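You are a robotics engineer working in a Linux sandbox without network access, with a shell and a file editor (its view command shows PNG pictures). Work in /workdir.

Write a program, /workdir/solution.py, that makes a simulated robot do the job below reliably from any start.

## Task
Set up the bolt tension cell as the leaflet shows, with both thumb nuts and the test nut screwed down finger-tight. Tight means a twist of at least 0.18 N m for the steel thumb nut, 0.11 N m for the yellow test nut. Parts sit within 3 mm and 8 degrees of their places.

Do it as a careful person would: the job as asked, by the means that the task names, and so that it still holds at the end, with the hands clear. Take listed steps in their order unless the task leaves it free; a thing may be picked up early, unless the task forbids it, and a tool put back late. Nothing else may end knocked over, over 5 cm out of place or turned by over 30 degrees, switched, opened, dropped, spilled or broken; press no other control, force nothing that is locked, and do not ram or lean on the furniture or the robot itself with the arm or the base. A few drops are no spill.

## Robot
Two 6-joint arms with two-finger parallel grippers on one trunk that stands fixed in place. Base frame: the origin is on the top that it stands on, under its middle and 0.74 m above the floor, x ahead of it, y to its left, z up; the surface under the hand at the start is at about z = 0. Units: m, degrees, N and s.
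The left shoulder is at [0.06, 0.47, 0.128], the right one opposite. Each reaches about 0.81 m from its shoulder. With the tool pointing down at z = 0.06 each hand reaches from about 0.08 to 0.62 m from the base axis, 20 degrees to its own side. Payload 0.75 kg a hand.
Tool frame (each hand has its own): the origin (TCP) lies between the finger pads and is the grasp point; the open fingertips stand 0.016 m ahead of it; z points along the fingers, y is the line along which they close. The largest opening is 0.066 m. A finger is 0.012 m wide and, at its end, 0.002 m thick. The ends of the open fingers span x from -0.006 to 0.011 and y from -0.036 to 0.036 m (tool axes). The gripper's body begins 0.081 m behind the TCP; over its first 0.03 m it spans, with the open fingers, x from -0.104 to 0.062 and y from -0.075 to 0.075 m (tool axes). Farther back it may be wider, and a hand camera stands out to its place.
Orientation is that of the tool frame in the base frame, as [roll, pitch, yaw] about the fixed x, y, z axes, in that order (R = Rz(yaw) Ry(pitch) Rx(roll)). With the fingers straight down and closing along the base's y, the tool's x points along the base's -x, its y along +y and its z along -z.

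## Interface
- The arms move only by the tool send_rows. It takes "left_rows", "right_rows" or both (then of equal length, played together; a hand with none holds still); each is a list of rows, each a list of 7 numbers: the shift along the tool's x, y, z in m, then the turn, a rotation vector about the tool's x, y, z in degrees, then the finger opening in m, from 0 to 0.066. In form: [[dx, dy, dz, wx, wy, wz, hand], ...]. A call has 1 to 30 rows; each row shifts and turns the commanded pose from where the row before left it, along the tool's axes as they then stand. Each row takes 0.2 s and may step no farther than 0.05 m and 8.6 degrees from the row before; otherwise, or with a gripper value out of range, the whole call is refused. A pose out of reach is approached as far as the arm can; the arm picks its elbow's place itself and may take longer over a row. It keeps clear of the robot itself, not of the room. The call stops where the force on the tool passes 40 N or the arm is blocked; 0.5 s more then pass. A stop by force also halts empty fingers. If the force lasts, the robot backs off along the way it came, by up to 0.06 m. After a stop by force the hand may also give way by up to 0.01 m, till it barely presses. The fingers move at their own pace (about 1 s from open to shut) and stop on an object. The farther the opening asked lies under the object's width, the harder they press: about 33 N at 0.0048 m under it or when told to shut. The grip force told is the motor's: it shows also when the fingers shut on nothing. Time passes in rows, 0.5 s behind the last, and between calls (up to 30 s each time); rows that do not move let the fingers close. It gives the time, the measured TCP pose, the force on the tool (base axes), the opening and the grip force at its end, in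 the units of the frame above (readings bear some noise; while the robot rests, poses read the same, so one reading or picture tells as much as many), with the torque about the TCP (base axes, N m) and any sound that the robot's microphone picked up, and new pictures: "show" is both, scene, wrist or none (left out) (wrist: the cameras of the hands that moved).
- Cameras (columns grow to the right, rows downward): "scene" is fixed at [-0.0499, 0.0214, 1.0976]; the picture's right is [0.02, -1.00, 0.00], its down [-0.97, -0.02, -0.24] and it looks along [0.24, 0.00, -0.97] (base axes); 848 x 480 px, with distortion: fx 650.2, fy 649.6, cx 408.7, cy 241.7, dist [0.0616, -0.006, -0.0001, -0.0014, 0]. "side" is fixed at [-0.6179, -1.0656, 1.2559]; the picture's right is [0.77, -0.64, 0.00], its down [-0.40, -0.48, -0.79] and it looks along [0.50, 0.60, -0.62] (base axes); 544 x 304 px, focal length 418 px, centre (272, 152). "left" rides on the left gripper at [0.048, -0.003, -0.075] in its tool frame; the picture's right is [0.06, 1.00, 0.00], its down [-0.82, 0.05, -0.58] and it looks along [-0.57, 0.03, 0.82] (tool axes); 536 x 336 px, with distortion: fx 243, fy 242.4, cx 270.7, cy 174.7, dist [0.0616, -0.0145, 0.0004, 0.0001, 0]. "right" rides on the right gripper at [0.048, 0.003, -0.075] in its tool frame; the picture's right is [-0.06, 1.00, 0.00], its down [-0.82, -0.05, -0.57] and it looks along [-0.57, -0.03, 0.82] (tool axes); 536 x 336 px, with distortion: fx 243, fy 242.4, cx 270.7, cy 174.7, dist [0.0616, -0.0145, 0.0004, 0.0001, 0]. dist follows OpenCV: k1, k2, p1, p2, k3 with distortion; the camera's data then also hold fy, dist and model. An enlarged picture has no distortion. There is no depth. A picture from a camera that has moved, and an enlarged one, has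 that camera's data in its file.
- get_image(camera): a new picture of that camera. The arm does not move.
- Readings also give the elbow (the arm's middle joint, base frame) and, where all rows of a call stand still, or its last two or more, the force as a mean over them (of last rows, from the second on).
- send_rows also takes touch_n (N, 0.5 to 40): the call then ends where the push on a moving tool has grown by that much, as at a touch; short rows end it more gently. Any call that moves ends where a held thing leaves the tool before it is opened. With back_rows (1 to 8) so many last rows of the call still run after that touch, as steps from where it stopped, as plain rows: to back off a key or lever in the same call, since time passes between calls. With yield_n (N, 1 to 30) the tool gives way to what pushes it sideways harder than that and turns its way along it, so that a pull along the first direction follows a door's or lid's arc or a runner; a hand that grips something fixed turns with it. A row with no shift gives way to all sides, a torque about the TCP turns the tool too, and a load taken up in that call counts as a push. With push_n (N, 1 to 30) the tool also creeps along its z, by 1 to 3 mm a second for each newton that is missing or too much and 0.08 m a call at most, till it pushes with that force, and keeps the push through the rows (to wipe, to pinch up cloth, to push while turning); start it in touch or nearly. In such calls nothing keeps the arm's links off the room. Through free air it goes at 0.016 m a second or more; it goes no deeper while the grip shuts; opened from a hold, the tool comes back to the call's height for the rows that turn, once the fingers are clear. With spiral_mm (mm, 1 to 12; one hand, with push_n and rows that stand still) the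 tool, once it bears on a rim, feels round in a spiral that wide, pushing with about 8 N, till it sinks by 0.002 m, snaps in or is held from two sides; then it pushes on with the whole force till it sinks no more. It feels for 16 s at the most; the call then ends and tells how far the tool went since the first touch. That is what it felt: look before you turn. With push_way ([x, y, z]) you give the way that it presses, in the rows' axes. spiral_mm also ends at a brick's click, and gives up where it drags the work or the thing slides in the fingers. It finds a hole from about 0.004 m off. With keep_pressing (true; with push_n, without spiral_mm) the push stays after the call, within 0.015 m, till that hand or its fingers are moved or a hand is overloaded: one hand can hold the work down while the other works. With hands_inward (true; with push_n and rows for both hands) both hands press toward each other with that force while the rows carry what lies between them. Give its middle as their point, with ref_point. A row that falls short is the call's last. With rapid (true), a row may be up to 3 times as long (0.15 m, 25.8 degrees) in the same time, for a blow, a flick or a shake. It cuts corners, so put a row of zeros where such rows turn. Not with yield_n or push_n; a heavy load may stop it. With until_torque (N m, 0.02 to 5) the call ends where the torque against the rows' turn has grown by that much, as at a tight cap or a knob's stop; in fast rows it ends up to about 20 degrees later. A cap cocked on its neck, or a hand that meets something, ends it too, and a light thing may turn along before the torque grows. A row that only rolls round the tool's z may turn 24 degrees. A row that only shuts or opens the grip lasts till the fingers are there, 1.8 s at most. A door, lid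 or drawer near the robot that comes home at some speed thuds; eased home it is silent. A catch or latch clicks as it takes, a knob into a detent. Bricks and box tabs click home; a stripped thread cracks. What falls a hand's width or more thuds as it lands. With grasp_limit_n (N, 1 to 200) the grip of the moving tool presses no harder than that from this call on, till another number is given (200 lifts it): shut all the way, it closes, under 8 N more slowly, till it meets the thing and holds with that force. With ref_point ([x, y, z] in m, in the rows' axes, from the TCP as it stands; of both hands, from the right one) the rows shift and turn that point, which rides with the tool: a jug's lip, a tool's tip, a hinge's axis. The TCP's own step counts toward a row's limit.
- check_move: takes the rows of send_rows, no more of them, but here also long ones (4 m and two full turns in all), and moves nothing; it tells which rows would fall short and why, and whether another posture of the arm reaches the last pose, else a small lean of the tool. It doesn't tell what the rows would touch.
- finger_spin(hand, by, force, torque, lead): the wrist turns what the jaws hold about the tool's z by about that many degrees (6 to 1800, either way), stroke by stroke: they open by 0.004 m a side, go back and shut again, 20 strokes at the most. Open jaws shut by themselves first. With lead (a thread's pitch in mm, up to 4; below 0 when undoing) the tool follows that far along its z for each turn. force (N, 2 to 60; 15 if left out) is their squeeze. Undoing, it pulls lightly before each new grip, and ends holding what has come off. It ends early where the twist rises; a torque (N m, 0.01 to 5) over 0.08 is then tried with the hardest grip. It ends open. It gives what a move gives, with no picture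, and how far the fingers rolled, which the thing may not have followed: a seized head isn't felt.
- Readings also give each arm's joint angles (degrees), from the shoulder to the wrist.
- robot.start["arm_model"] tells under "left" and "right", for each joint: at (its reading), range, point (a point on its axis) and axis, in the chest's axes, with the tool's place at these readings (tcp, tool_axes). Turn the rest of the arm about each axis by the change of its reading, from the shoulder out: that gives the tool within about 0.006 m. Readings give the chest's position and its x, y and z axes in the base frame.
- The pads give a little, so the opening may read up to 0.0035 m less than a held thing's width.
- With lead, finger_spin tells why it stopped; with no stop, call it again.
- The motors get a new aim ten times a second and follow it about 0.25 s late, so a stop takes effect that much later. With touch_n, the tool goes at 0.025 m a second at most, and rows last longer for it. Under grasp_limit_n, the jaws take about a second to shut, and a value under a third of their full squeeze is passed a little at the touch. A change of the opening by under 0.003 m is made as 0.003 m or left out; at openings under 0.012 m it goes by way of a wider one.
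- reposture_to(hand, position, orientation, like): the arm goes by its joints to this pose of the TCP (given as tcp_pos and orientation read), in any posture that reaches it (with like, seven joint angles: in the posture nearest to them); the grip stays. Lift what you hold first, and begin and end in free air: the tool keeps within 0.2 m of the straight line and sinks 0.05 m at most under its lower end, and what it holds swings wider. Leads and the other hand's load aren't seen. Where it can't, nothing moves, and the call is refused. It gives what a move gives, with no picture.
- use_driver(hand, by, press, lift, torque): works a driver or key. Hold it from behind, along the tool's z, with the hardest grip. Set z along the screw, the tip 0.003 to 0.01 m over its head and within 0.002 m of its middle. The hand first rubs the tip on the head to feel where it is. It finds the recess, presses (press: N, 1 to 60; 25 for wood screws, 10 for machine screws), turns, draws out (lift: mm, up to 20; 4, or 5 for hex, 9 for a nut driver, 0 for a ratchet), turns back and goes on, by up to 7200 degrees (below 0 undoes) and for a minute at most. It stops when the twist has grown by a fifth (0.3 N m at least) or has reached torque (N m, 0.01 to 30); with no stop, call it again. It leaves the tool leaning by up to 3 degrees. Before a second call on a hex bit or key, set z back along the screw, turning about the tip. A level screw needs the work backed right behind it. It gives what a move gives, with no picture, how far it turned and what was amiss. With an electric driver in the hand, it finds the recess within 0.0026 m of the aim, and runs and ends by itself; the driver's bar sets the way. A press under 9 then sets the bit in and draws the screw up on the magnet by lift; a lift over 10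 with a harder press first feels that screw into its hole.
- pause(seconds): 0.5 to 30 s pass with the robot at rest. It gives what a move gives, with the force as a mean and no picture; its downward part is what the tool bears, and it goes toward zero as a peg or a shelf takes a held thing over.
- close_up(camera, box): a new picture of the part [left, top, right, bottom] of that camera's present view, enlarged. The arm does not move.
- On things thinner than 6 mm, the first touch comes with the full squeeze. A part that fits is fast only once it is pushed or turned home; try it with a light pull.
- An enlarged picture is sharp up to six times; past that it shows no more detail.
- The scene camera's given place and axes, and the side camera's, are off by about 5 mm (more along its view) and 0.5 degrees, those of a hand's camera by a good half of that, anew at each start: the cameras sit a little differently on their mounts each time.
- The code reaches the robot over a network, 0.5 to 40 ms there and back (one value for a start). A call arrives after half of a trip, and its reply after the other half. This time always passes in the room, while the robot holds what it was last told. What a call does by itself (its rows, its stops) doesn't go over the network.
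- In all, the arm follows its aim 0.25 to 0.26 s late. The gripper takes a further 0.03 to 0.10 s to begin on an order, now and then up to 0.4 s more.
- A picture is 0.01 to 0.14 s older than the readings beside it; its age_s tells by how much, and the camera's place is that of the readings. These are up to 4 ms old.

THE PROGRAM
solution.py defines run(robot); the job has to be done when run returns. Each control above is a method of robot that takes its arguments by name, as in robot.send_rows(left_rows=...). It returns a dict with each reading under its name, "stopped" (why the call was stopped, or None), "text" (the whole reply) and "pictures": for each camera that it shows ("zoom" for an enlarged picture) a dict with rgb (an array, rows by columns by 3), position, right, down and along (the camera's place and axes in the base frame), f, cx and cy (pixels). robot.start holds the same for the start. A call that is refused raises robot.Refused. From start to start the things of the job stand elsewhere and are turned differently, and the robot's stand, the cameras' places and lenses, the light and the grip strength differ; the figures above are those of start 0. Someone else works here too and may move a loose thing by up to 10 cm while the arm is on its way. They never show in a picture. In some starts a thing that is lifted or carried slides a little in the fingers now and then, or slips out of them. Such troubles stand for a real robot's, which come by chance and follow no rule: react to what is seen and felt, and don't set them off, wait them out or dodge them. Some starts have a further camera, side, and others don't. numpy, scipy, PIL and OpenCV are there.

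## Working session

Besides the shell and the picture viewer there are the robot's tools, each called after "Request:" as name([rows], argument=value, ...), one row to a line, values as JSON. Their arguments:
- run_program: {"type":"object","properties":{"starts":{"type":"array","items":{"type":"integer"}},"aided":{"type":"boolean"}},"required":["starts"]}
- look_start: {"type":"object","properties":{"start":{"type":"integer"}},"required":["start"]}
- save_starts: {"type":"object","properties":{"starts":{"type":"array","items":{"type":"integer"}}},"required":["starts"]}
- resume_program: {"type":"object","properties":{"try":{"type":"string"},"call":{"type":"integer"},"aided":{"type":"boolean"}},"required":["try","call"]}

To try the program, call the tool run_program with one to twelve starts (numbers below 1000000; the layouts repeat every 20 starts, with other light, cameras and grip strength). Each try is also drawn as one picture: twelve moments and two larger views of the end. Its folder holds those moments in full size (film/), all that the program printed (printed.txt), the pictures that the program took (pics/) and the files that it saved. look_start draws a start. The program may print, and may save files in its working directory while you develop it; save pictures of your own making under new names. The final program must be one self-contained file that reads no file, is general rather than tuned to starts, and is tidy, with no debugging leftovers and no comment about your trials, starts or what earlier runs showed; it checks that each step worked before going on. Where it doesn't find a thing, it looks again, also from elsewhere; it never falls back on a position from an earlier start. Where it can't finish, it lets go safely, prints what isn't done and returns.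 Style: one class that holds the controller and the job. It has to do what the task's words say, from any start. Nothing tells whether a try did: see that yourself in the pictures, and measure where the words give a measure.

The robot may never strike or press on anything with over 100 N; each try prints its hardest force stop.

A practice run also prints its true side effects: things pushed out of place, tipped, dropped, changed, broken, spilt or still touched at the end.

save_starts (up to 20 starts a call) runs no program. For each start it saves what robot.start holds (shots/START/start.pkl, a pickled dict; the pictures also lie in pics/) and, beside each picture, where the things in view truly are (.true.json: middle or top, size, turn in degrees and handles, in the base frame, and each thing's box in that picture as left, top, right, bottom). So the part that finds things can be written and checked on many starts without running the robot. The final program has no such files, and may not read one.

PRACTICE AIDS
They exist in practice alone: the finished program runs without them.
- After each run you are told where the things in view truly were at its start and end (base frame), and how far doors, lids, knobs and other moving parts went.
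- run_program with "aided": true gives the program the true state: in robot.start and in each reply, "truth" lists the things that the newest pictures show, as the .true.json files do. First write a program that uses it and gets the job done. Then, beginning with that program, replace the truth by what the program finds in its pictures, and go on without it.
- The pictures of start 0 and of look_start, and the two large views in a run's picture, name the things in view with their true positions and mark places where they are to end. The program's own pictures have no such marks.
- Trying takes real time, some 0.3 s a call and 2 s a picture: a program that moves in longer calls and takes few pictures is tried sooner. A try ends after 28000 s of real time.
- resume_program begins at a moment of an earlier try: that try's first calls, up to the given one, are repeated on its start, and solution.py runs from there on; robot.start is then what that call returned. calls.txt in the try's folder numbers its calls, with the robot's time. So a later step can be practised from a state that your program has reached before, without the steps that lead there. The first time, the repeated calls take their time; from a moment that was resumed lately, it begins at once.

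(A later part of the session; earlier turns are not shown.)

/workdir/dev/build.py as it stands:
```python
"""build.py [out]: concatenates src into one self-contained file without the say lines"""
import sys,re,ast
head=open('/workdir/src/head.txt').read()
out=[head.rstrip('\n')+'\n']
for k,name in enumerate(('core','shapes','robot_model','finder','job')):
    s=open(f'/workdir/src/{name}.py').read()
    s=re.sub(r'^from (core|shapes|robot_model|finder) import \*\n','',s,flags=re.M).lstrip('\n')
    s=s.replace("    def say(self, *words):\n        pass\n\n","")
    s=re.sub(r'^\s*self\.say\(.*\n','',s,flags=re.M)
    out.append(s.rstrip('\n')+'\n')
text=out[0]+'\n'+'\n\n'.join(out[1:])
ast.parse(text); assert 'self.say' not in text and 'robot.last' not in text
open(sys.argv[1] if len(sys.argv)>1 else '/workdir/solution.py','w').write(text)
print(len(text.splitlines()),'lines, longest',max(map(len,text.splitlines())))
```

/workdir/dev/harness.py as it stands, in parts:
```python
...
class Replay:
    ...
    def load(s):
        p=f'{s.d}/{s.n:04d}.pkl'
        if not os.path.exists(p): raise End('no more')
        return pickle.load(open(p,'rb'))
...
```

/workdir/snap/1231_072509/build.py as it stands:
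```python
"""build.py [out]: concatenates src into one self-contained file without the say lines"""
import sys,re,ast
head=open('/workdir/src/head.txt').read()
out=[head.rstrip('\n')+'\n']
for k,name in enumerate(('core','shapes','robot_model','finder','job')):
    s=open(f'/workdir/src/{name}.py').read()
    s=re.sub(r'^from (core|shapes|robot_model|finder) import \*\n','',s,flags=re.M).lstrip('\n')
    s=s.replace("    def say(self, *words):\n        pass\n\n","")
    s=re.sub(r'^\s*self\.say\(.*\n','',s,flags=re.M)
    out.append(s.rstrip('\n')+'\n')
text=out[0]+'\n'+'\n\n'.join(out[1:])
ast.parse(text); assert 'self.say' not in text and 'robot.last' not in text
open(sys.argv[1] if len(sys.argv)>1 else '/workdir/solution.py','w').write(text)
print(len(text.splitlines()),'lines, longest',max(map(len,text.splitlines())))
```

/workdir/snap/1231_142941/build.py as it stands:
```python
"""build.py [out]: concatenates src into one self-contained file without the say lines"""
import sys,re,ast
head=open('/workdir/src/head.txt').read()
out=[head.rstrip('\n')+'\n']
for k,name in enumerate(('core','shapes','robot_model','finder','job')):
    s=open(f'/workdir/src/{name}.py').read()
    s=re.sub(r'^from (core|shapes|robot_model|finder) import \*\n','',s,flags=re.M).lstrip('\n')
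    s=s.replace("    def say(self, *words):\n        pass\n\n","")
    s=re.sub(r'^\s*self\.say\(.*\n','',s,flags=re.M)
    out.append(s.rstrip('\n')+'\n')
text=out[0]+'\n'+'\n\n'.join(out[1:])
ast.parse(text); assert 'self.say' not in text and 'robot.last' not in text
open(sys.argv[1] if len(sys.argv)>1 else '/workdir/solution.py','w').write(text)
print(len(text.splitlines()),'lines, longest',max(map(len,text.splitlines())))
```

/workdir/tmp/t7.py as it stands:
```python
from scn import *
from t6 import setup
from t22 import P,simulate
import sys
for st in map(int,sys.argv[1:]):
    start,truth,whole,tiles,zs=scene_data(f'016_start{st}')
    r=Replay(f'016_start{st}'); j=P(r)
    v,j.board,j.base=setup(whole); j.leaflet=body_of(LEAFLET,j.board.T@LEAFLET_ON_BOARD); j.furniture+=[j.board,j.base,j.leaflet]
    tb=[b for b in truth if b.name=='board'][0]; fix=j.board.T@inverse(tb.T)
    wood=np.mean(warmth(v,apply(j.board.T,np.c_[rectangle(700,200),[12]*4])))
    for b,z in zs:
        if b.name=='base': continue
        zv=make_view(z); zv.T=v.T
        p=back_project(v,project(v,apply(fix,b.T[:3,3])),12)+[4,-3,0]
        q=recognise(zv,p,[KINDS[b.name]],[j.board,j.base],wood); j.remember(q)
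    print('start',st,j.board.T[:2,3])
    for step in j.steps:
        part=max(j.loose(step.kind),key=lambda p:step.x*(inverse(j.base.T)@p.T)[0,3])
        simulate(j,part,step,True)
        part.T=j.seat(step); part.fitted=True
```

```bash
cd /workdir; sed -n 640,1000p src/job.py
```

```text
                part.T = raised(plan.goal, -4)
                onward = self.plan_fitting(part, step)
                plan.cost += min(onward.cost if onward else np.inf, np.inf if tilt(start) < 8 else LAST_RESORT)
                part.T = start
            plans += [plan] if plan and np.isfinite(plan.cost) else []
            if sum(p.cost < taking.cost + 20 for p in plans) >= 5:
                break
        return plans

    def plan_moves(self, part, step):
        """Moves to a free spot that stand the part up, or bring it to an arm that can fit it. A part that
        is upside down goes on its side first, and one in a cramped place is first taken out as it lies."""
        kind, now, plans = part.kind, part.T, []
        if tilt(now) < 45:
            pitches, faces, turns = (0, 10, 20, 30, 40, 50), [np.eye(4)], [np.eye(4)]
        elif tilt(now) < 135:
            pitches, faces, turns = (35, 40, 45, 50, 55), [np.eye(4)], [np.eye(4)] + [spin(X, 180)] * kind.flips
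        else:
            pitches, faces = (125, 130, 135, 140, 145), [face for face, _ in kind.faces if 45 < tilt(face) < 135]
            turns = [spin(Z, a) for a in range(0, 180, max(kind.step, 30))]
        for part.T in now @ np.array(turns):
            grasps = self.grasps(part, sorted({side * pitch for pitch in pitches for side in (1, -1)}))
            plans += self.moves(part, step, [g for g in grasps if tilt(now) < 135 or np.abs(g.T[:2, 1]).max() > 0.99], faces)
        part.T = now
        if all(p.cost > LAST_RESORT for p in plans):
            any_way = self.grasps(part, range(-180, 180, 8), by_ends=True)
            plans += self.moves(part, step, any_way, [frame(levelled(kind, now)[:3, :3])])
            self.setbacks += 1
        return plans

    # -------------------------------------------------------------- picking and placing

    def pick(self, arm, part, grasp):
        def over(height):
            pose = part.T @ grasp.T
            up = unit(way - pose[:3, 1] * (way @ pose[:3, 1]))
            depth = (apply(part.T, part.kind.hull) @ up).max() - apply(pose, [3, 0, 16]) @ up
            return frame(p=up * (depth + height)) @ pose

        planned = part.prior = part.T
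        way = [*self.ways_out(part, grasp), Z][0]
        arm.opening = min(grasp.width + 24, WIDEST)
        self.travel(arm, over(30))
        arm.way_out = way
        self.inspect(arm, part, 80, rivals=look_alikes(part.kind, part.T))
        if part.T[:3, 2] @ planned[:3, 2] < 0.97:
            self.remember(part)
            raise Trouble(f'the {part.kind.name} lies another way than it seemed')
        arm.opening = min(grasp.width + 12, WIDEST)
        self.follow(arm, [over(6)], 8)
        self.inspect(arm, part, 55)
        self.creep(arm, over(6), GRIP_POINT, 1.5, 2, 10)
        self.follow(arm, [raised(part.T @ grasp.T, 1)], 4)
        self.creep(arm, part.T @ grasp.T, GRIP_POINT, grasp.within, 5, 10, 0.7)
        self.say(' grasp miss', difference(inverse(part.T) @ self.true_pose(arm), grasp.T) * [1, 1, 1, 57.3, 57.3, 57.3])
        self.grip(arm, grasp.width)
        arm.held, arm.grip = part, inverse(self.true_pose(arm)) @ part.T
        arm.grip[1, 3] = inverse(grasp.T)[1, 3]
        self.rise(arm, 23)
        self.look(arm, None, self.held_pose(arm)[:3, 3], 55)

    def grip(self, arm, width):
        self.set_fingers(arm, 0)
        self.say(' width', arm.width, width)
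        if not width - 5 < arm.width < width + 3:
            raise Trouble(f'the {arm.side} hand did not get a proper grip')

    def held_pose(self, arm):
        return self.true_pose(arm) @ arm.grip

    def line_up(self, arm, step, turned):
        """Brings the held part's lower end to just over where it first meets the cell; returns the miss."""
        def entry():
            return self.station(step, step.entry) @ turned

        foot = np.array([0, 0, -step.kind.height / 2])
        self.travel(arm, self.reachable(arm, raised(entry(), 25) @ inverse(arm.grip)))
        self.look(arm, self.guide(step), apply(entry(), foot) + 15 * Z, 80)
        self.follow(arm, [self.swung(arm, entry() @ inverse(arm.grip), HOVER + 2.5)], 5)
        for _ in range(4):
            self.look(arm, self.guide(step), apply(entry(), foot) + 4 * Z, 60)
            aim = (arm, self.swung(arm, entry() @ inverse(arm.grip), HOVER), apply(arm.grip, foot))
            miss = self.creep(*aim, 0.9, 0, step.kind.lever)
            if miss < 0.9:
                break
            miss = self.creep(*aim, 0.6, 4, step.kind.lever)
        return miss

    def work_down(self, arm, pose, slack, pushes):
        """Lowers the held part to a pose, and where it sticks, pushes and wiggles; returns how far above it stays.
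        The arm is soft, so a push is given by how many mm the command lies beyond the part."""
        def above():
            return self.held_pose(arm)[2, 3] - pose[2, 3]

        self.follow(arm, [raised(pose, -2) @ inverse(arm.grip)], 2.5)
        self.say('  pressed', difference(self.held_pose(arm), pose) * [1, 1, 1, 57.3, 57.3, 57.3], self.robot.last[arm.side + '_contact_force'])
        for push in pushes:
            if above() > slack:
                self.follow(arm, [raised(pose, -max(push - above(), 3)) @ inverse(arm.grip)], 2.5)
                self.say('  pushed', difference(self.held_pose(arm), pose) * [1, 1, 1, 57.3, 57.3, 57.3], self.robot.last[arm.side + '_contact_force'])
            if above() > slack:
                self.wiggle(arm, 2.5)
                self.say('  wiggled', difference(self.held_pose(arm), pose) * [1, 1, 1, 57.3, 57.3, 57.3], self.robot.last[arm.side + '_contact_force'])
        return above()

    def wiggle(self, arm, size):
        middle = arm.command
        angles = np.arange(12) * 60 * DEG
        twists = [[size * np.cos(a), size * np.sin(a), 0, 0, 0, size * np.sin(1.5 * a) / 40] for a in angles]
        self.send(arm, [nudge(np.array(t), middle[:3, 3]) @ middle for t in twists] + [middle])

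    def insert(self, arm, step, turned):
        """Takes the held part down to its seat, or a tight one well on its way there."""
        for _ in range(4):
            self.line_up(arm, step, turned)
            self.dip(arm, self.held_pose(arm)[2, 3] - step.entry + 3)
            self.say('  dipped', difference(self.held_pose(arm), self.station(step, step.entry) @ turned) * [1, 1, 1, 57.3, 57.3, 57.3])
            if step.entry - step.seat < 12 or self.work_down(arm, self.station(step, step.entry - 7) @ turned, 3, [12]) < 3:
                if self.work_down(arm, self.seat(step) @ turned, 1.2, [12, 17]) < (7 if step.kind is BUSH else 1.5):
                    return
            self.follow(arm, [self.reachable(arm, self.station(step, step.entry + 8) @ turned @ inverse(arm.grip))], 4)
        raise Trouble(f'the {step.kind.name} does not go home')

    def release(self, arm, rest, guesses=()):
        """Lets go, draws the fingers off and looks how the part stands."""
        part = arm.held
        part.T = part.prior = self.held_pose(arm)
        part.free = spread(1.5, 1.5, 1.5, 2, 2, 3)
        self.relax(arm)
        arm.held = None
        self.set_fingers(arm, arm.width + 12)
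        self.rise(arm, max(35, part.kind.depth + 8))
        self.inspect(arm, part, 70, [rest, *guesses], rest)
        self.say(' released', part.kind.name, difference(inverse(self.base.T) @ part.T, np.eye(4)) * [1, 1, 1, 57.3, 57.3, 57.3])

    def nearest_arm(self, part):
        return min(self.arms.values(), key=lambda arm: self.strain(arm, frame(DOWN[:3, :3], part.T[:3, 3]), 40))

    def push_home(self, bush, step):
        """Pushes a bush that sticks in the plate down with the fingertips, one on each side of the bolt."""
        def on_top(height):
            return frame(level, bush.T[:3, 3] + Z * (BUSH.height / 2 + height)) @ shift(-3.3, 0, -15.6)

        arm = self.nearest_arm(bush)
        level = DOWN[:3, :3] @ turn(-Z * joints_for(arm.side, frame(DOWN[:3, :3], bush.T[:3, 3]))[5])
        arm.opening = 30
        self.travel(arm, self.reachable(arm, on_top(30)))
        self.inspect(arm, bush, 70)
        self.follow(arm, [on_top(3)], 5)
        self.set_fingers(arm, 16)
        self.creep(arm, on_top(2), GRIP_POINT, 0.7, 5, 3)
        self.dip(arm, 3)
        self.note(self.robot.send_rows(**{arm.side + '_rows': self.rows_to(arm, *[arm.command] * 15)}, push_n=24))
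        self.say('  pushed home', difference(self.true_pose(arm), on_top(0)), self.robot.last[arm.side + '_contact_force'], self.robot.last['text'][-300:])
        self.anchor(arm)
        self.set_fingers(arm, 30)
        self.rise(arm, 35)
        self.inspect(arm, bush, 70, self.way_in(step), self.seat(step))

    def put_down(self, arm, tool):
        """Takes the hand to a pose over the board, lowers it till the part or the hand nearly touches, and lets go."""
        part = arm.held
        self.travel(arm, raised(tool, 20))
        self.look(arm, None, self.held_pose(arm)[:3, 3], 80)
        points = np.vstack([hand_points(arm.width + 12), apply(arm.grip, part.kind.hull)])
        tool = raised(tool, 20.7 - self.clearance(apply(raised(tool, 20), points), part))
        self.follow(arm, [raised(tool, 1.5)], 3)
        self.creep(arm, tool, GRIP_POINT, 1.5, 3, 3, 1.5)
        rest = levelled(part.kind, self.held_pose(arm))
        rest[2, 3] = resting_height(part.kind, rest, [self.board])
        self.release(arm, rest)
        self.remember(part)

    def set_aside(self, arm):
        """Puts the held part on a free spot near by: flat on a face if the arm can, else with the fingers straight down."""
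        part, near = arm.held, (arm.reading[:3, 3] + SHOULDERS[arm.side]) / 2 + 100 * X
        for way in (levelled(part.kind, self.held_pose(arm)), DOWN @ arm.grip):
            for goals in self.free_places(part, [spin(Z, yaw) @ way for yaw in range(0, 360, 30)], near):
                poses = goals @ inverse(arm.grip)
                costs = self.strain(arm, poses, 40) + 0.2 * np.abs(joints_for(arm.side, poses)[:, 5] - arm.q[5])
                pose = poses[np.argmin(costs)]
                if costs.min() < np.inf and self.clearance(apply(raised(pose, 3), hand_points(arm.width + 12)), part) > 0:
                    return self.put_down(arm, pose)
        raise Trouble(f'there is no room for the {part.kind.name}')

    # -------------------------------------------------------------- screwing

    def twist(self, arm, degrees, pace, press):
        """Rolls the wrist with a light push; returns whether the nut began to bind."""
        self.send(arm, [raised(self.lead(arm, arm.q, np.eye(6)[1]), -press)])
        binds = self.play(arm, self.rows_rolling(arm, degrees, pace), until_torque=SEATING_TORQUE)
        self.say('  twisted to', round(arm.q[5] / DEG), 'asked', round(degrees), binds, round(arm.twist, 2))
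        self.relax(arm)
        return binds

    def wring(self, arm, enough):
        """Turns on in small steps, till the twist is enough or the fingers must have slipped.
        Returns the twist's peak, as a mean of two readings."""
        last = peak = 0.0
        for _ in range(9):
            self.play(arm, self.rows_rolling(arm, 3, 4))
            last, peak = arm.twist, max(peak, (last + arm.twist) / 2)
            self.say('  wrung', round(last, 2), round(peak, 3), self.robot.last[arm.side + '_grip_force'])
            if peak > enough:
                break
        self.relax(arm)
        return peak

    def start_nut(self, arm, step, turned):
        """Sets the held nut on its thread and gives it the first turn."""
        roll = joints_for(arm.side, self.seat(step) @ turned @ inverse(arm.grip))[5] / DEG
        if self.line_up(arm, step, turned @ spin(Z, roll - ROLL_BACK - 5)) > 1.6:
            raise Trouble(f'the {step.kind.name} could not be lined up with its thread')
        if tilt(DOWN @ arm.grip) > 6 or np.hypot(*arm.grip[:2, 3]) > 2:
            raise Trouble(f'the {step.kind.name} sits askew in the fingers')
        self.dip(arm, self.held_pose(arm)[2, 3] - step.entry + 4)
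        nut, grip = arm.held, arm.grip
        nut.T, arm.held = self.held_pose(arm), None
        self.twist(arm, ROLL_ON - arm.q[5] / DEG, 12, 3)
        arm.held, arm.grip = nut, grip

    def nut_grip(self, arm, nut):
        """The pose in which the fingers take the nut by its sides with the wrist rolled well back."""
        level = frame(turn_onto(nut.T[:3, 2], Z) @ nut.T[:3, :3], nut.T[:3, 3])
        poses = np.array([level @ g.T for g in self.grasps(nut, (0,), (0,)) if g.width == nut.kind.grips[0][1]])
        return poses[np.argmin((joints_for(arm.side, poses)[:, 5] / DEG - ROLL_BACK + 5) % 360)]

    def tighten(self, nut, step):
        """Turns a nut that is on its thread down stroke by stroke, then wrings it till the twist has passed
        the asked one by SPARE_TORQUE: at once or, where the fingers slip before that, summed over new grips."""
        arm, width = self.nearest_arm(nut), nut.kind.grips[0][1]
        arm.opening = width + 13
        self.travel(arm, self.reachable(arm, raised(self.nut_grip(arm, nut), 22)))
        nut.free = spread(0.7, 0.7, 1.0, 0.7, 0.7, 4)
        self.inspect(arm, nut, 60)
        self.follow(arm, [raised(self.nut_grip(arm, nut), 1)], 4)
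        spare = 0
        for _ in range(18):
            self.inspect(arm, nut, 60)
            left = nut.T[2, 3] - step.seat
            self.say(' nut', difference(nut.T, self.seat(step))[:3])
            self.creep(arm, self.nut_grip(arm, nut), GRIP_POINT, 0.9, 3, 10, 0.6)
            self.grip(arm, width)
            start = arm.q[5]
            stroke = (ROLL_ON - start / DEG, 12) if left > step.lead + 0.4 else (170, 6)
            if spare > 0 or self.twist(arm, *stroke, 3 if nut.T[2, 3] > step.entry - 2.5 else 1):
                spare += max(self.wring(arm, step.tight + SPARE_TORQUE) - step.tight, 0)
            turned = (arm.q[5] - start) / DEG
            nut.T = nut.prior = shift(z=-min(step.lead * turned / 360, max(left, 0))) @ nut.T @ spin(Z, -turned)
            self.set_fingers(arm, width + 13)
            if spare > SPARE_TORQUE - 0.005:
                self.rise(arm, 30)
                self.inspect(arm, nut, 60)
                self.say(' tight', difference(nut.T, self.seat(step))[:3])
                if nut.T[2, 3] > step.seat + 2:
                    raise Trouble(f'the {nut.kind.name} binds above its seat')
                return
            back = joints_for(arm.side, self.reading_for(arm, self.nut_grip(arm, nut)))[5] - arm.q[5]
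            self.play(arm, self.rows_rolling(arm, back / DEG, 23))
        raise Trouble(f'the {nut.kind.name} does not come tight')

    # -------------------------------------------------------------- the steps

    def bring(self, part, step):
        """Fits the part, or moves it to where it can be fitted from."""
        self.crowded.clear()
        fitting = self.plan_fitting(part, step)
        plans = [fitting] if fitting else []
        if not fitting or fitting.cost > LAST_RESORT:
            plans += self.plan_moves(part, step)
        if not plans:
            self.give_up(part, 'cannot be taken where it seems to be')
        plan = min(plans, key=lambda p: p.cost)
        arm, part.T, direct = plan.arm, plan.start, plan is fitting
        self.say('plan', part.kind.name, 'direct' if direct else 'move', arm.side, round(plan.cost, 2), joints_for(arm.side, part.T @ plan.grasp.T) / DEG, joints_for(arm.side, plan.goal @ plan.grasp.T) / DEG, plan.goal[:3, 3])
        self.pick(arm, part, plan.grasp)
        if direct:
            (self.start_nut if step.lead else self.insert)(arm, step, inverse(self.seat(step)) @ plan.goal)
            rest = levelled(part.kind, self.held_pose(arm))
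            rest[2, 3] = step.seat
            self.release(arm, rest, self.way_in(step))
        else:
            self.put_down(arm, plan.goal @ plan.grasp.T)

    def let_go(self, arm):
        """Frees a hand: what it holds goes on the board, and the open fingers come up."""
        self.anchor(arm)
        if arm.held and arm.width < 3:
            self.lose(arm)
        if arm.held:
            self.set_aside(arm)
        else:
            self.set_fingers(arm, max(arm.opening, arm.width + 12))
            self.rise(arm, 35)

    def recover(self, step):
        for arm in self.arms.values():
            if not arm.parked:
                self.let_go(arm)
                over_cell = np.linalg.norm((self.true_pose(arm) - self.seat(step))[:2, 3]) < 60
                if over_cell and any(k is step.kind for k in self.missing()):
                    self.search_cell(arm, step)
        self.survey()

    def carry_out(self, step):
        trouble, self.setbacks = None, 0
        for _ in range(16):
            try:
                if trouble:
                    self.recover(step)
                trouble = None
                if not self.loose(step.kind):
                    self.sweep(step)
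                part = max(self.loose(step.kind), key=lambda p: (self.has_arrived(p, step),
                                                                 step.x * (inverse(self.base.T) @ p.T)[0, 3]))
                if not self.has_arrived(part, step):
                    sticks = part.kind is BUSH and self.has_arrived(part, step, 9)
                    (self.push_home if sticks else self.bring)(part, step)
                    continue
                if step.lead:
                    self.tighten(part, step)
                part.prior, part.free = part.T, spread(0.5, 0.5, 0.3, 0.5, 0.5, 1)
                part.fitted = step.done = True
                return
            except (Trouble, self.robot.Refused) as error:
                trouble, self.setbacks = error, self.setbacks + 1
                print(f'{step.kind.name}: {error}')
        raise Trouble(f'the {step.kind.name} could not be fitted')

    def get_ready(self):
        for arm in self.arms.values():
            self.anchor(arm)
        self.survey()
        for arm in self.arms.values():
            self.calibrate(arm)

    def finish(self):
        for arm in self.arms.values():
            try:
                if arm.held or arm.opening == 0:
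                    self.let_go(arm)
                if not arm.parked:
                    self.park(arm)
            except (Trouble, self.robot.Refused) as error:
                print(error)
        to_do = [step.kind.name for step in self.steps if not step.done]
        print('Not done: ' + ', '.join(to_do) if to_do else 'The cell is built and its three nuts are tight.')

    def run(self):
        try:
            self.get_ready()
            for step in self.steps:
                self.carry_out(step)
        except (Trouble, self.robot.Refused) as error:
            print(f'Giving up: {error}')
        self.finish()


def run(robot):
    TensionCellJob(robot).run()
```

```bash
cd /workdir; ./py dev/build.py tmp/final_try.py; awk 'length>120{print FILENAME": "FNR": "length}' tmp/final_try.py | wc -l; awk 'length>120{print FNR": "length": "$0}' tmp/final_try.py; cat dev/res.py; time ./py tmp/t7.py 20 24 26 28 29 30 33 35 38 39 2>&1 | tail -60
```

```text
1839 lines, longest 132
15
346: 123:                         J[:, spans[id(mover)]] = sign * np.c_[slope, np.cross(points - mover.T[:3, 3], slope)] @ mover.free
460: 128:     return Record(name=name, shape=form, hull=hull, height=float(np.ptp(hull[:, 2])), radius=np.linalg.norm(hull, axis=1).max(),
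480: 124: BOLT = part_kind('bolt', shape(prism(nut(18), -33.8, -26.2, 0.7), pin(5.85, -26.2, 33.8, 4.3, 2.4), circles((5.85, -26.2))),
490: 124: THUMB_NUT = part_kind('thumb nut', shape(tube(13.05, 4.22, -3.5, 7.55, 0.6, 0.38), tube(7.5, 4.22, -7.55, -3.5, 0.4, 0.38)),
494: 130: TEST_NUT = part_kind('test nut', shape(prism(nut(18), -5.4, 5.4, 0.55, (6.95, 0, 0)), solid(-4.5, 4.5, hexagon(17), (5.33, 0, 0)),
636: 125:     leant = np.array([nudge(np.r_[0, 0, 0, axis * a * DEG], pose[:3, 3]) @ pose for a in sorted(range(-30, 31, 3), key=abs)])
1076: 128:         corners = [self.reachable(arm, raised(poses[k], lifts[k])) for k in sorted(bends | crests) if lifts[k] + forward[k] > 0]
1225: 124:         for k, (x, out, z, yaw, pitch) in enumerate(((300, 110, 170, 0, 0), (300, 110, 170, -60, 0), (300, 230, 150, 50, 0),
1226: 132:                                                     (370, 290, 130, -40, -20), (230, 280, 130, -90, 15), (300, 90, 150, -60, -20))):
1307: 124:                 part = recognise(enlarge(point), point, self.missing(), [self.board, self.base, *self.parts], wood, awkward)
1435: 124:                      + self.strain(arm, places, lift) + 0.05 * swing + self.setbacks * self.chance.random((len(grasps), 1)))
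1515: 125:             plans += self.moves(part, step, [g for g in grasps if tilt(now) < 135 or np.abs(g.T[:2, 1]).max() > 0.99], faces)
1604: 124:             if step.entry - step.seat < 12 or self.work_down(arm, self.station(step, step.entry - 7) @ turned, 3, [12]) < 3:
1659: 124:         """Puts the held part on a free spot near by: flat on a face if the arm can, else with the fingers straight down."""
1666: 122:                 if costs.min() < np.inf and self.clearance(apply(raised(pose, 3), hand_points(arm.width + 12)), part) > 0:
"""resumes a recorded state (by start number) and finishes that one step"""
from harness import *
STATES={140:('024_start140',812),142:('024_start142',137),153:('024_start153',339),156:('024_start156',502),123:('023_start123',305),125:('023_start125',678),135:('023_start135',571)}
def main(robot):
    run,n=STATES[int(os.getcwd().split('start')[-1].split('_')[0])]
    now=robot.start; robot.start=pickle.load(open(f'/workdir/runs/{run}/log/0000.pkl','rb'))[2]
    j=Dev(robot); j.restore(f'/workdir/runs/{run}/log/state_{n:04d}.pkl'); j.tighten=lambda *a:None
    step=next(s for s in j.steps if not s.done)
    try:
        try: j.recover(step); j.carry_out(step)
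        except Trouble as e: print('Giving up',e)
        j.finish()
    except Exception:
        j.say(traceback.format_exc()); raise
start 20 [302.42 -39.02]
   holder    direct left w 28 [159.83 164.52  18.83] 28 -> [302.42 -39.02  36.  ] 0 tool tilt 18 10 gc 0.3 clr [np.float64(11.8), np.float64(4.2)] 0.1s
start 24 [309.05 -36.99]
   ring      direct left w 43.4 [457.71 216.75  17.53] 20 -> [309.05 -36.99  59.  ] 0 tool tilt 0 20 gc 1.2 clr [np.float64(1.7), np.float64(7.3)] 0.2s
start 26 [310.44 -43.87]
   ring      direct left w 43.4 [459.41 284.38  17.69] 20 -> [310.44 -43.87  59.  ] 0 tool tilt 10 10 gc 0.3 clr [np.float64(7.9), np.float64(7.2)] 0.1s
start 28 [313.87 -41.67]
   sleeve    MOVE left w 18 [161.65  90.17   8.96] 90 -> [239.18 -10.91  34.5 ] 0 tool tilt 35 55 gc 2.8 clr [np.float64(2.7), np.float64(5.1)] 2.7s
start 29 [312.56  65.43]
   thumb nut MOVE right w 26 [169.88 -99.55  13.05] 90 -> [207.84 -54.81  23.55] 0 tool tilt 38 55 gc 4.1 clr [np.float64(1.8), np.float64(4.8)] 1.5s
   test nut  MOVE right w 18 [ 395.68 -348.87    5.4 ] 0 -> [207.77 -24.81  21.4 ] 0 tool tilt 0 0 gc 0.0 clr [np.float64(0.7), np.float64(6.7)] 0.9s
start 30 [315.8  -36.41]
   ring      direct left w 43.4 [460.36 259.15  18.11] 22 -> [315.8  -36.41  59.  ] 0 tool tilt 12 10 gc 0.3 clr [np.float64(6.6), np.float64(7.2)] 0.1s
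start 33 [313.85 -35.81]
   ring      direct left w 43.4 [455.53 280.87  18.91] 25 -> [313.85 -35.81  59.  ] 0 tool tilt 15 10 gc 0.3 clr [np.float64(5.7), np.float64(7.2)] 0.1s
start 35 [313.16 -33.42]
   holder    MOVE left w 36 [157.07 197.11  14.  ] 90 -> [207.98  56.36  28.  ] 0 tool tilt 50 40 gc 2.8 clr [np.float64(5.3), np.float64(17.9)] 2.0s
start 38 [306.99 -36.05]
   ring      direct left w 43.4 [449.03 216.24  18.58] 24 -> [306.99 -36.05  59.  ] 0 tool tilt 4 20 gc 1.2 clr [np.float64(3.4), np.float64(7.3)] 0.1s
   test nut  MOVE right w 20.8 [ 451.16 -299.31    9.  ] 90 -> [201.99 -36.14  21.4 ] 0 tool tilt 35 55 gc 8.8 clr [np.float64(2.0), np.float64(2.5)] 2.0s
start 39 [309.93 -83.59]
   thumb nut MOVE left w 26 [267.07 241.78  19.55] 0 -> [204.8    6.25  23.55] 0 tool tilt 0 0 gc 0.0 clr [np.float64(5.0), np.float64(9.0)] 0.8s
   bush      MOVE left w 22 [470.86 246.98  10.96] 90 -> [204.8    6.25  28.  ] 0 tool tilt 45 45 gc 2.8 clr [np.float64(2.4), np.float64(12.1)] 2.0s
   test nut  MOVE right w 20.8 [ 450.86 -386.95    9.  ] 90 -> [204.89 -53.75  21.4 ] 0 tool tilt 35 55 gc 8.8 clr [np.float64(2.8), np.float64(2.5)] 1.5s
real	1m10.747s
user	1m9.195s
sys	0m0.516s
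```

Request:
resume_program(try="024_start140", call=812)

```text
start 140: the program ran to its end; ended at 1530 s after 205 calls; force stops 0; side effects: none; picture: runs/026_start140/film.png
truly, at the start (base frame, m): bolt head holder middle [0.168, 0.168, 0.019], turned 2.0 degrees; yellow test bolt middle [0.402, 0.067, 0.046], turned 132.0 degrees; load cell ring middle [0.403, 0.197, 0.023], turned -78.0 degrees; cell spacer sleeve middle [0.307, 0.167, 0.031], turned -9.0 degrees; cell spacer sleeve middle [0.276, -0.348, 0.031], turned 38.0 degrees; bearing plate middle [0.365, -0.235, 0.025], turned -90.0 degrees; brass bolt bush middle [0.402, 0.353, 0.024], turned 101.0 degrees; hardened washer middle [0.27, -0.185, 0.023], turned -90.0 degrees; steel thumb nut middle [0.244, 0.314, 0.02], turned -86.0 degrees; steel thumb nut middle [0.204, -0.161, 0.02], turned -172.0 degrees; yellow test nut middle [0.402, -0.419, 0.017], turned -136.0 degrees; tension cell base middle [0.31, -0.035, 0.05], turned -90.0 degrees; tension cell work board middle [0.31, -0.035, 0.013], turned -90.0 degrees; tension cell leaflet middle [0.545, -0.035, 0.133], turned -90.0 degrees
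truly, at the end (base frame, m): bolt head holder middle [0.31, -0.035, 0.036], turned 90.0 degrees; yellow test bolt middle [0.31, -0.035, 0.074], turned -90.0 degrees; load cell ring middle [0.31, -0.035, 0.059], turned -36.0 degrees; cell spacer sleeve middle [0.31, 0.02, 0.053], turned -50.0 degrees; cell spacer sleeve middle [0.31, -0.09, 0.053], turned 67.0 degrees; bearing plate middle [0.31, -0.035, 0.076], turned -90.0 degrees; brass bolt bush middle [0.402, 0.353, 0.024], turned 101.0 degrees; hardened washer middle [0.271, -0.186, 0.023], turned -83.0 degrees; steel thumb nut middle [0.31, 0.02, 0.094], turned 116.0 degrees; steel thumb nut middle [0.068, -0.345, 0.013], turned -144.0 degrees; yellow test nut middle [0.402, -0.419, 0.017], turned -136.0 degrees; orange cloth middle [0.279, -0.532, 0.022], its own corners [[0.346, -0.505, 0.017], [0.326, -0.617, 0.022], [0.333, -0.561, 0.052], [0.242, -0.446, 0.001]], 22% lying open
thumb nut: something holds the right arm up
thumb nut: something holds the right arm up
thumb nut: something holds the right arm up
thumb nut: something holds the right arm up
thumb nut: something holds the right arm up
thumb nut: something holds the right arm up
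thumb nut: something holds the right arm up
thumb nut: something holds the right arm up
thumb nut: something holds the right arm up
thumb nut: something holds the right arm up
thumb nut: something holds the right arm up
thumb nut: something holds the right arm up
thumb nut: something holds the right arm up
thumb nut: something holds the right arm up
thumb nut: something holds the right arm up
thumb nut: something holds the right arm up
Giving up the thumb nut could not be fitted
something holds the right arm up
Not done: thumb nut, bush, washer, test nut
```

```bash
cd /workdir; ls runs/026_start140; head -c 3000 runs/026_start140/say.txt; echo; grep -v "^ *$" runs/026_start140/calls.txt | sed -n 805,830p | cut -c1-400
```

```text
calls.txt
film
film.png
log
pics
printed.txt
say.txt
solution.py
[0] !! recover  None
[0] == checkpoint recover t 1107.4 cpu 1
[5]   look right 0.8 2746 [ 0.68  0.33 -0.53 -0.07 -0.24 -0.14] [0.09 0.08 0.13 0.04 0.04 0.03]
[5]   in the cell 0.28 [321.76 -92.18  90.78]
[8] board [319.65 -31.56   0.  ] (0.6937921969798367, 658)
[9]    still bush 0.84
[10]    still washer 0.87
[11]    still test nut 0.78
[12]    blob [361.99 -12.  ] False None
[13]    blob [318.  14.] False ('thumb nut', 0.23, np.float64(-0.18), 180)
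[14]    blob [ 363.99 -103.99] False ('thumb nut', 0.24, np.float64(-0.07), 90)
[15]    blob [359.99 -67.99] False ('thumb nut', -0.0, np.float64(-2.5), 90)
[16]    blob [ 340.   -105.99] False ('thumb nut', 0.03, np.float64(-2.22), 90)
[17]    blob [256.01 315.96] False None
[18]    blob [ 208.01 -159.98] False ('thumb nut', 0.0, np.float64(-2.53), 90)
[19]    blob [318.   -77.99] False ('thumb nut', -0.04, np.float64(-2.84), 90)
[20]    blob [363.99  16.  ] False ('thumb nut', 0.09, np.float64(-1.63), 0)
[21]    blob [  74.03 -343.96] False ('thumb nut', 0.71, np.float64(4.65), 90)
[21]  found thumb nut [  80.26 -345.59   13.04] 90 0.71
[21] == checkpoint thumb nut t 1123.2 cpu 10
[21] plan thumb nut move right 3.52 [104.14   3.75 142.61 -14.08  72.21 -12.11] [ 87.21  20.13 118.99 -80.56  40.76 122.56] [216.43 -34.63  23.55]
[23] !! recover  None
[23] == checkpoint recover t 1141.1 cpu 12
[29] board [319.54 -31.75   0.  ] (0.6933847884231321, 658)
[30]    still bush 0.84
[31]    still washer 0.87
[32]    still test nut 0.78
[33]    still thumb nut 0.71
[33] plan thumb nut move right 4.05 [104.14   3.75 142.61 -14.08  72.21 -12.11] [ 86.95  16.31 125.83 -84.24  40.19 127.14] [216.46 -64.63  23.55]
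[35] !! recover  None
[35] == checkpoint recover t 1165.6 cpu 15
[41] board [319.57 -31.54   0.  ] (0.6929425792225575, 658)
[42]    still bush 0.84
[43]    still washer 0.87
[44]    still test nut 0.78
[45]    still thumb nut 0.71
[45] plan thumb nut move right 4.51 [102.85  -0.57 144.84 -13.54  69.18 -13.78] [ 88.77  21.6  120.64 -88.74  44.48 131.64] [216.43 -34.63  23.55]
[47] !! recover  None
[47] == checkpoint recover t 1190.8 cpu 18
[53] board [319.34 -31.41   0.  ] (0.6925024305471319, 658)
[54]    still bush 0.84
[55]    still washer 0.88
[56]    still test nut 0.78
[57]    still thumb nut 0.72
[57] plan thumb nut move right 4.76 [104.14   3.75 142.61 -14.08  72.21 -12.11] [ 83.61  23.87 112.15 -88.13  28.57 115.04] [216.38  25.37  23.55]
[59] !! recover  None
[59] == checkpoint recover t 1217.8 cpu 21
[65] board [319.65 -31.48   0.  ] (0.6923602381922795, 658)
[66]    still bush 0.84
[67]    still washer 0.87
[68]    still test nut 0.78
[69]    still thumb nut 0.71
[69] plan thumb nut move right 5.37 [104.14   3.02 142.47 -14.02  73.04 -12.33] [ 87.69  19.89 119.43 -80.48  41.03 122.94] [216.43 -34.63  23.55]
[71] !! recover  None
[71] == checkpoint recover t 1244.5 cpu 24
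[77] board [319.3  -31.15   0.  ] (0.6922390020551693, 658)
[78]    still bush 0.84
[79]    still washer 0.87
[80]    still t
805 1095.1 s send_rows
806 1097.2 s send_rows
807 1097.3 s close_up
808 1097.3 s close_up
809 1104.2 s send_rows
810 1105.3 s send_rows
811 1106.7 s send_rows
812 1107.4 s reposture_to
813 1108.4 s reposture_to
814 1109.5 s send_rows
815 1112.1 s send_rows
816 1112.1 s close_up
817 1112.2 s close_up
818 1119.9 s send_rows
819 1123.2 s send_rows
820 1123.3 s get_image
821 1124.5 s close_up
822 1124.6 s close_up
823 1124.8 s close_up
824 1125.1 s close_up
825 1125.5 s close_up
826 1126.7 s close_up
827 1127.6 s close_up
828 1128.4 s close_up
829 1129.5 s close_up
830 1129.8 s close_up
```

View /workdir/runs/026_start140/film.png

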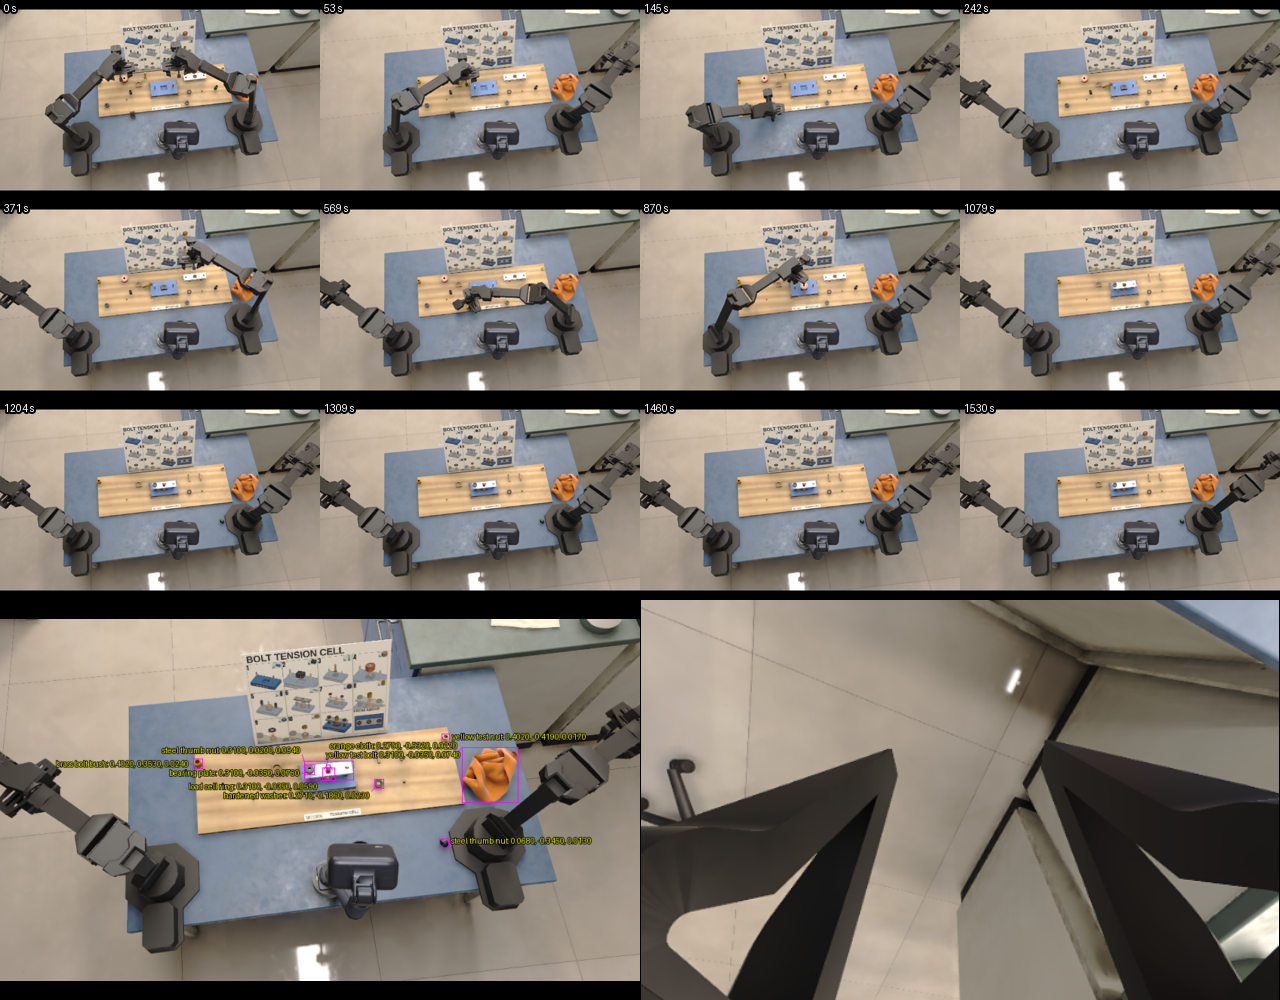

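```bash
cd /workdir; cat > tmp/t27.py <<'E'
import pickle,glob,numpy as np
np.set_printoptions(precision=1,suppress=True,linewidth=200)
for n in range(20,27):
    c=pickle.load(open(f'runs/026_start140/log/{n:04d}.pkl','rb'))
    print(n,c[0],{k:(len(v) if 'rows' in k else v) for k,v in c[1].items()})
    r=c[2]
    if r and 'text' in r and c[0]!='close_up': print('   ',r['text'][:1500])
E
./py tmp/t27.py
```

```text
20 close_up {'camera': 'scene', 'box': [333.1016236891571, 153.65027575381288, 485.7416236891571, 240.05027575381285]}
21 close_up {'camera': 'scene', 'box': [511.0595878148176, 255.41837085867354, 663.6995878148175, 341.8183708586735]}
22 send_rows {'right_rows': 30}
    time: 1140.0
left_tcp_pos: [0.2446, 0.6812, 0.2312]
left_orientation: [-177.6, -0.8, -137.1]
left_contact_force: [-0.9, -1.2, 0.1]
left_moment: [0.02, 0.01, -0.05]
left_grip_width: 0.0363
left_grip_force: 0.1
left_joint angles: [-50.4, -14.2, 0.0, 104.7, 2.2, 90.6, -7.6]
left_elbow: [0.0502, 0.4581, 0.433]
right_tcp_pos: [0.1636, -0.3458, 0.0691]
right_orientation: [179.0, -35.9, -60.2]
right_contact_force: [-0.6, -3.2, 0.4]
right_moment: [-0.05, 0.03, -0.05]
right_grip_width: 0.0499
right_grip_force: 0.0
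right_joint angles: [78.0, -9.0, 0.0, 141.6, -22.7, 77.5, -30.5]
right_elbow: [0.0621, -0.4579, 0.434]
right joints allow a turn about the tool's z of: [200.0, -140.0]
chest position: [0.0, 0.0, 0.1282]
chest axes: [[1.0, 0.0, 0.0], [0.0, 1.0, 0.0], [0.0, 0.0, 1.0]]
23 send_rows {'right_rows': 10}
    time: 1141.1
left_tcp_pos: [0.2446, 0.6812, 0.2312]
left_orientation: [-177.6, -0.8, -137.1]
left_contact_force: [-0.1, 0.7, -0.1]
left_moment: [0.01, -0.01, -0.01]
left_grip_width: 0.0363
left_grip_force: 0.1
left_joint angles: [-50.4, -14.2, 0.0, 104.7, 2.2, 90.6, -7.5]
left_elbow: [0.0502, 0.4581, 0.433]
right_tcp_pos: [0.13, -0.3442, 0.0685]
right_orientation: [178.8, -36.0, -59.3]
right_contact_force: [1.2, 2.9, -0.8]
right_moment: [0.09, 0.0, 0.06]
right_grip_width: 0.0499
right_grip_force: 0.1
right_joint angles: [86.6, -9.5, 0.0, 142.3, -18.6, 79.4, -25.0]
right_elbow: [0.061, -0.4609, 0.434]
right hand out of reach, approached as far as the arm can: row 3 (row 3: the arm would meet the robot's body; short by 0.004 m and 0.0 degrees)
right joints allow a turn about the tool's z of: [100.0, 0.0]
chest position: [0.0, 0.0, 0.1282]
chest axes: [[1.0, 0.0, 0.0], [0.0, 1.0, 0.0], [0.0, 0.0, 1.0]]
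24 reposture_to {'hand': 'right', 'position': [0.13013023759564668, -0.34147245555237155, 0.0703112646771501], 'orientation': [179.36570111562426, -35.29385561338975, -59.60338584748325], 'like': [86.6, -9.5, 0.0, 142.3, -18.6, 79.4, -25.0]}
    time: 1141.9
left_tcp_pos: [0.2446, 0.6812, 0.2312]
left_orientation: [-177.6, -0.8, -137.1]
left_contact_force: [-0.3, -0.1, -0.7]
left_moment: [-0.04, 0.0, -0.03]
left_grip_width: 0.0363
left_grip_force: 0.0
left_joint angles: [-50.4, -14.1, 0.0, 104.7, 2.2, 90.6, -7.5]
left_elbow: [0.0502, 0.4581, 0.433]
right_tcp_pos: [0.1296, -0.3444, 0.0689]
right_orientation: [178.9, -35.9, -59.2]
right_contact_force: [-0.1, 0.1, -0.8]
right_moment: [-0.02, 0.0, -0.05]
right_grip_width: 0.0499
right_grip_force: 0.0
right_joint angles: [86.8, -9.8, 0.0, 142.4, -18.6, 79.4, -25.0]
right_elbow: [0.0601, -0.4619, 0.4339]
chest position: [0.0, 0.0, 0.1282]
chest axes: [[1.0, 0.0, 0.0], [0.0, 1.0, 0.0], [0.0, 0.0, 1.0]]
25 send_rows {'right_rows': 2}
    time: 1143.0
left_tcp_pos: [0.2446, 0.6812, 0.2312]
left_orientation: [-177.6, -0.8, -137.1]
left_contact_force: [-0.3, 0.4, 1.1]
left_mean force: [-0.05, -0.29, 0.02]
left_moment: [0.02, -0.01, 0.01]
left_grip_width: 0.0363
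left_grip_force: 0.1
left_joint angles: [-50.4, -14.1, 0.0, 104.7, 2.2, 90.6, -7.5]
left_elbow: [0.0502, 0.4581, 0.433]
right_tcp_pos: [0.1296, -0.3441, 0.0689]
right_orientation: [178.9, -35.9, -59.2]
right_contact_force: [-0.1, -1.4, 0.9]
right_mean force: [-0.3, -1.69, 0.14]
right_moment: [0.01, -0.02, -0.02]
right_grip_width: 0.062
right_grip_force: 0.1
right_joint angles: [86.8, -9.8, 0.0, 142.4, -18.6, 79.4, -25.0]
right_elbow: [0.0601, -0.4619, 0.4339]
right joints allow a turn about the tool's z of: [110.0, 0.0]
chest position: [0.0, 0.0, 0.1282]
chest axes: [[1.0, 0.0, 0.0], [0.0, 1.0, 0.0], [0.0, 0.0, 1.0]]
26 send_rows {'right_rows': 10}
    time: 1145.5
left_tcp_pos: [0.2446, 0.6812, 0.2312]
left_orientation: [-177.6, -0.8, -137.1]
left_contact_force: [-0.2, 1.1, 0.0]
left_moment: [0.01, 0.02, -0.03]
left_grip_width: 0.0363
left_grip_force: 0.0
left_joint angles: [-50.4, -14.1, 0.0, 104.7, 2.2, 90.6, -7.5]
left_elbow: [0.0502, 0.4581, 0.433]
right_tcp_pos: [0.1292, -0.3434, 0.1038]
right_orientation: [178.7, -35.5, -59.0]
right_contact_force: [0.2, 0.4, -2.2]
right_moment: [0.13, 0.01, 0.05]
right_grip_width: 0.062
right_grip_force: 0.1
right_joint angles: [86.7, -15.1, 0.0, 138.9, -18.0, 87.5, -28.1]
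right_elbow: [0.059, -0.4908, 0.4331]
right joints allow a turn about the tool's z of: [200.0, -140.0]
chest position: [0.0, 0.0, 0.1282]
chest axes: [[1.0, 0.0, 0.0], [0.0, 1.0, 0.0], [0.0, 0.0, 1.0]]
```

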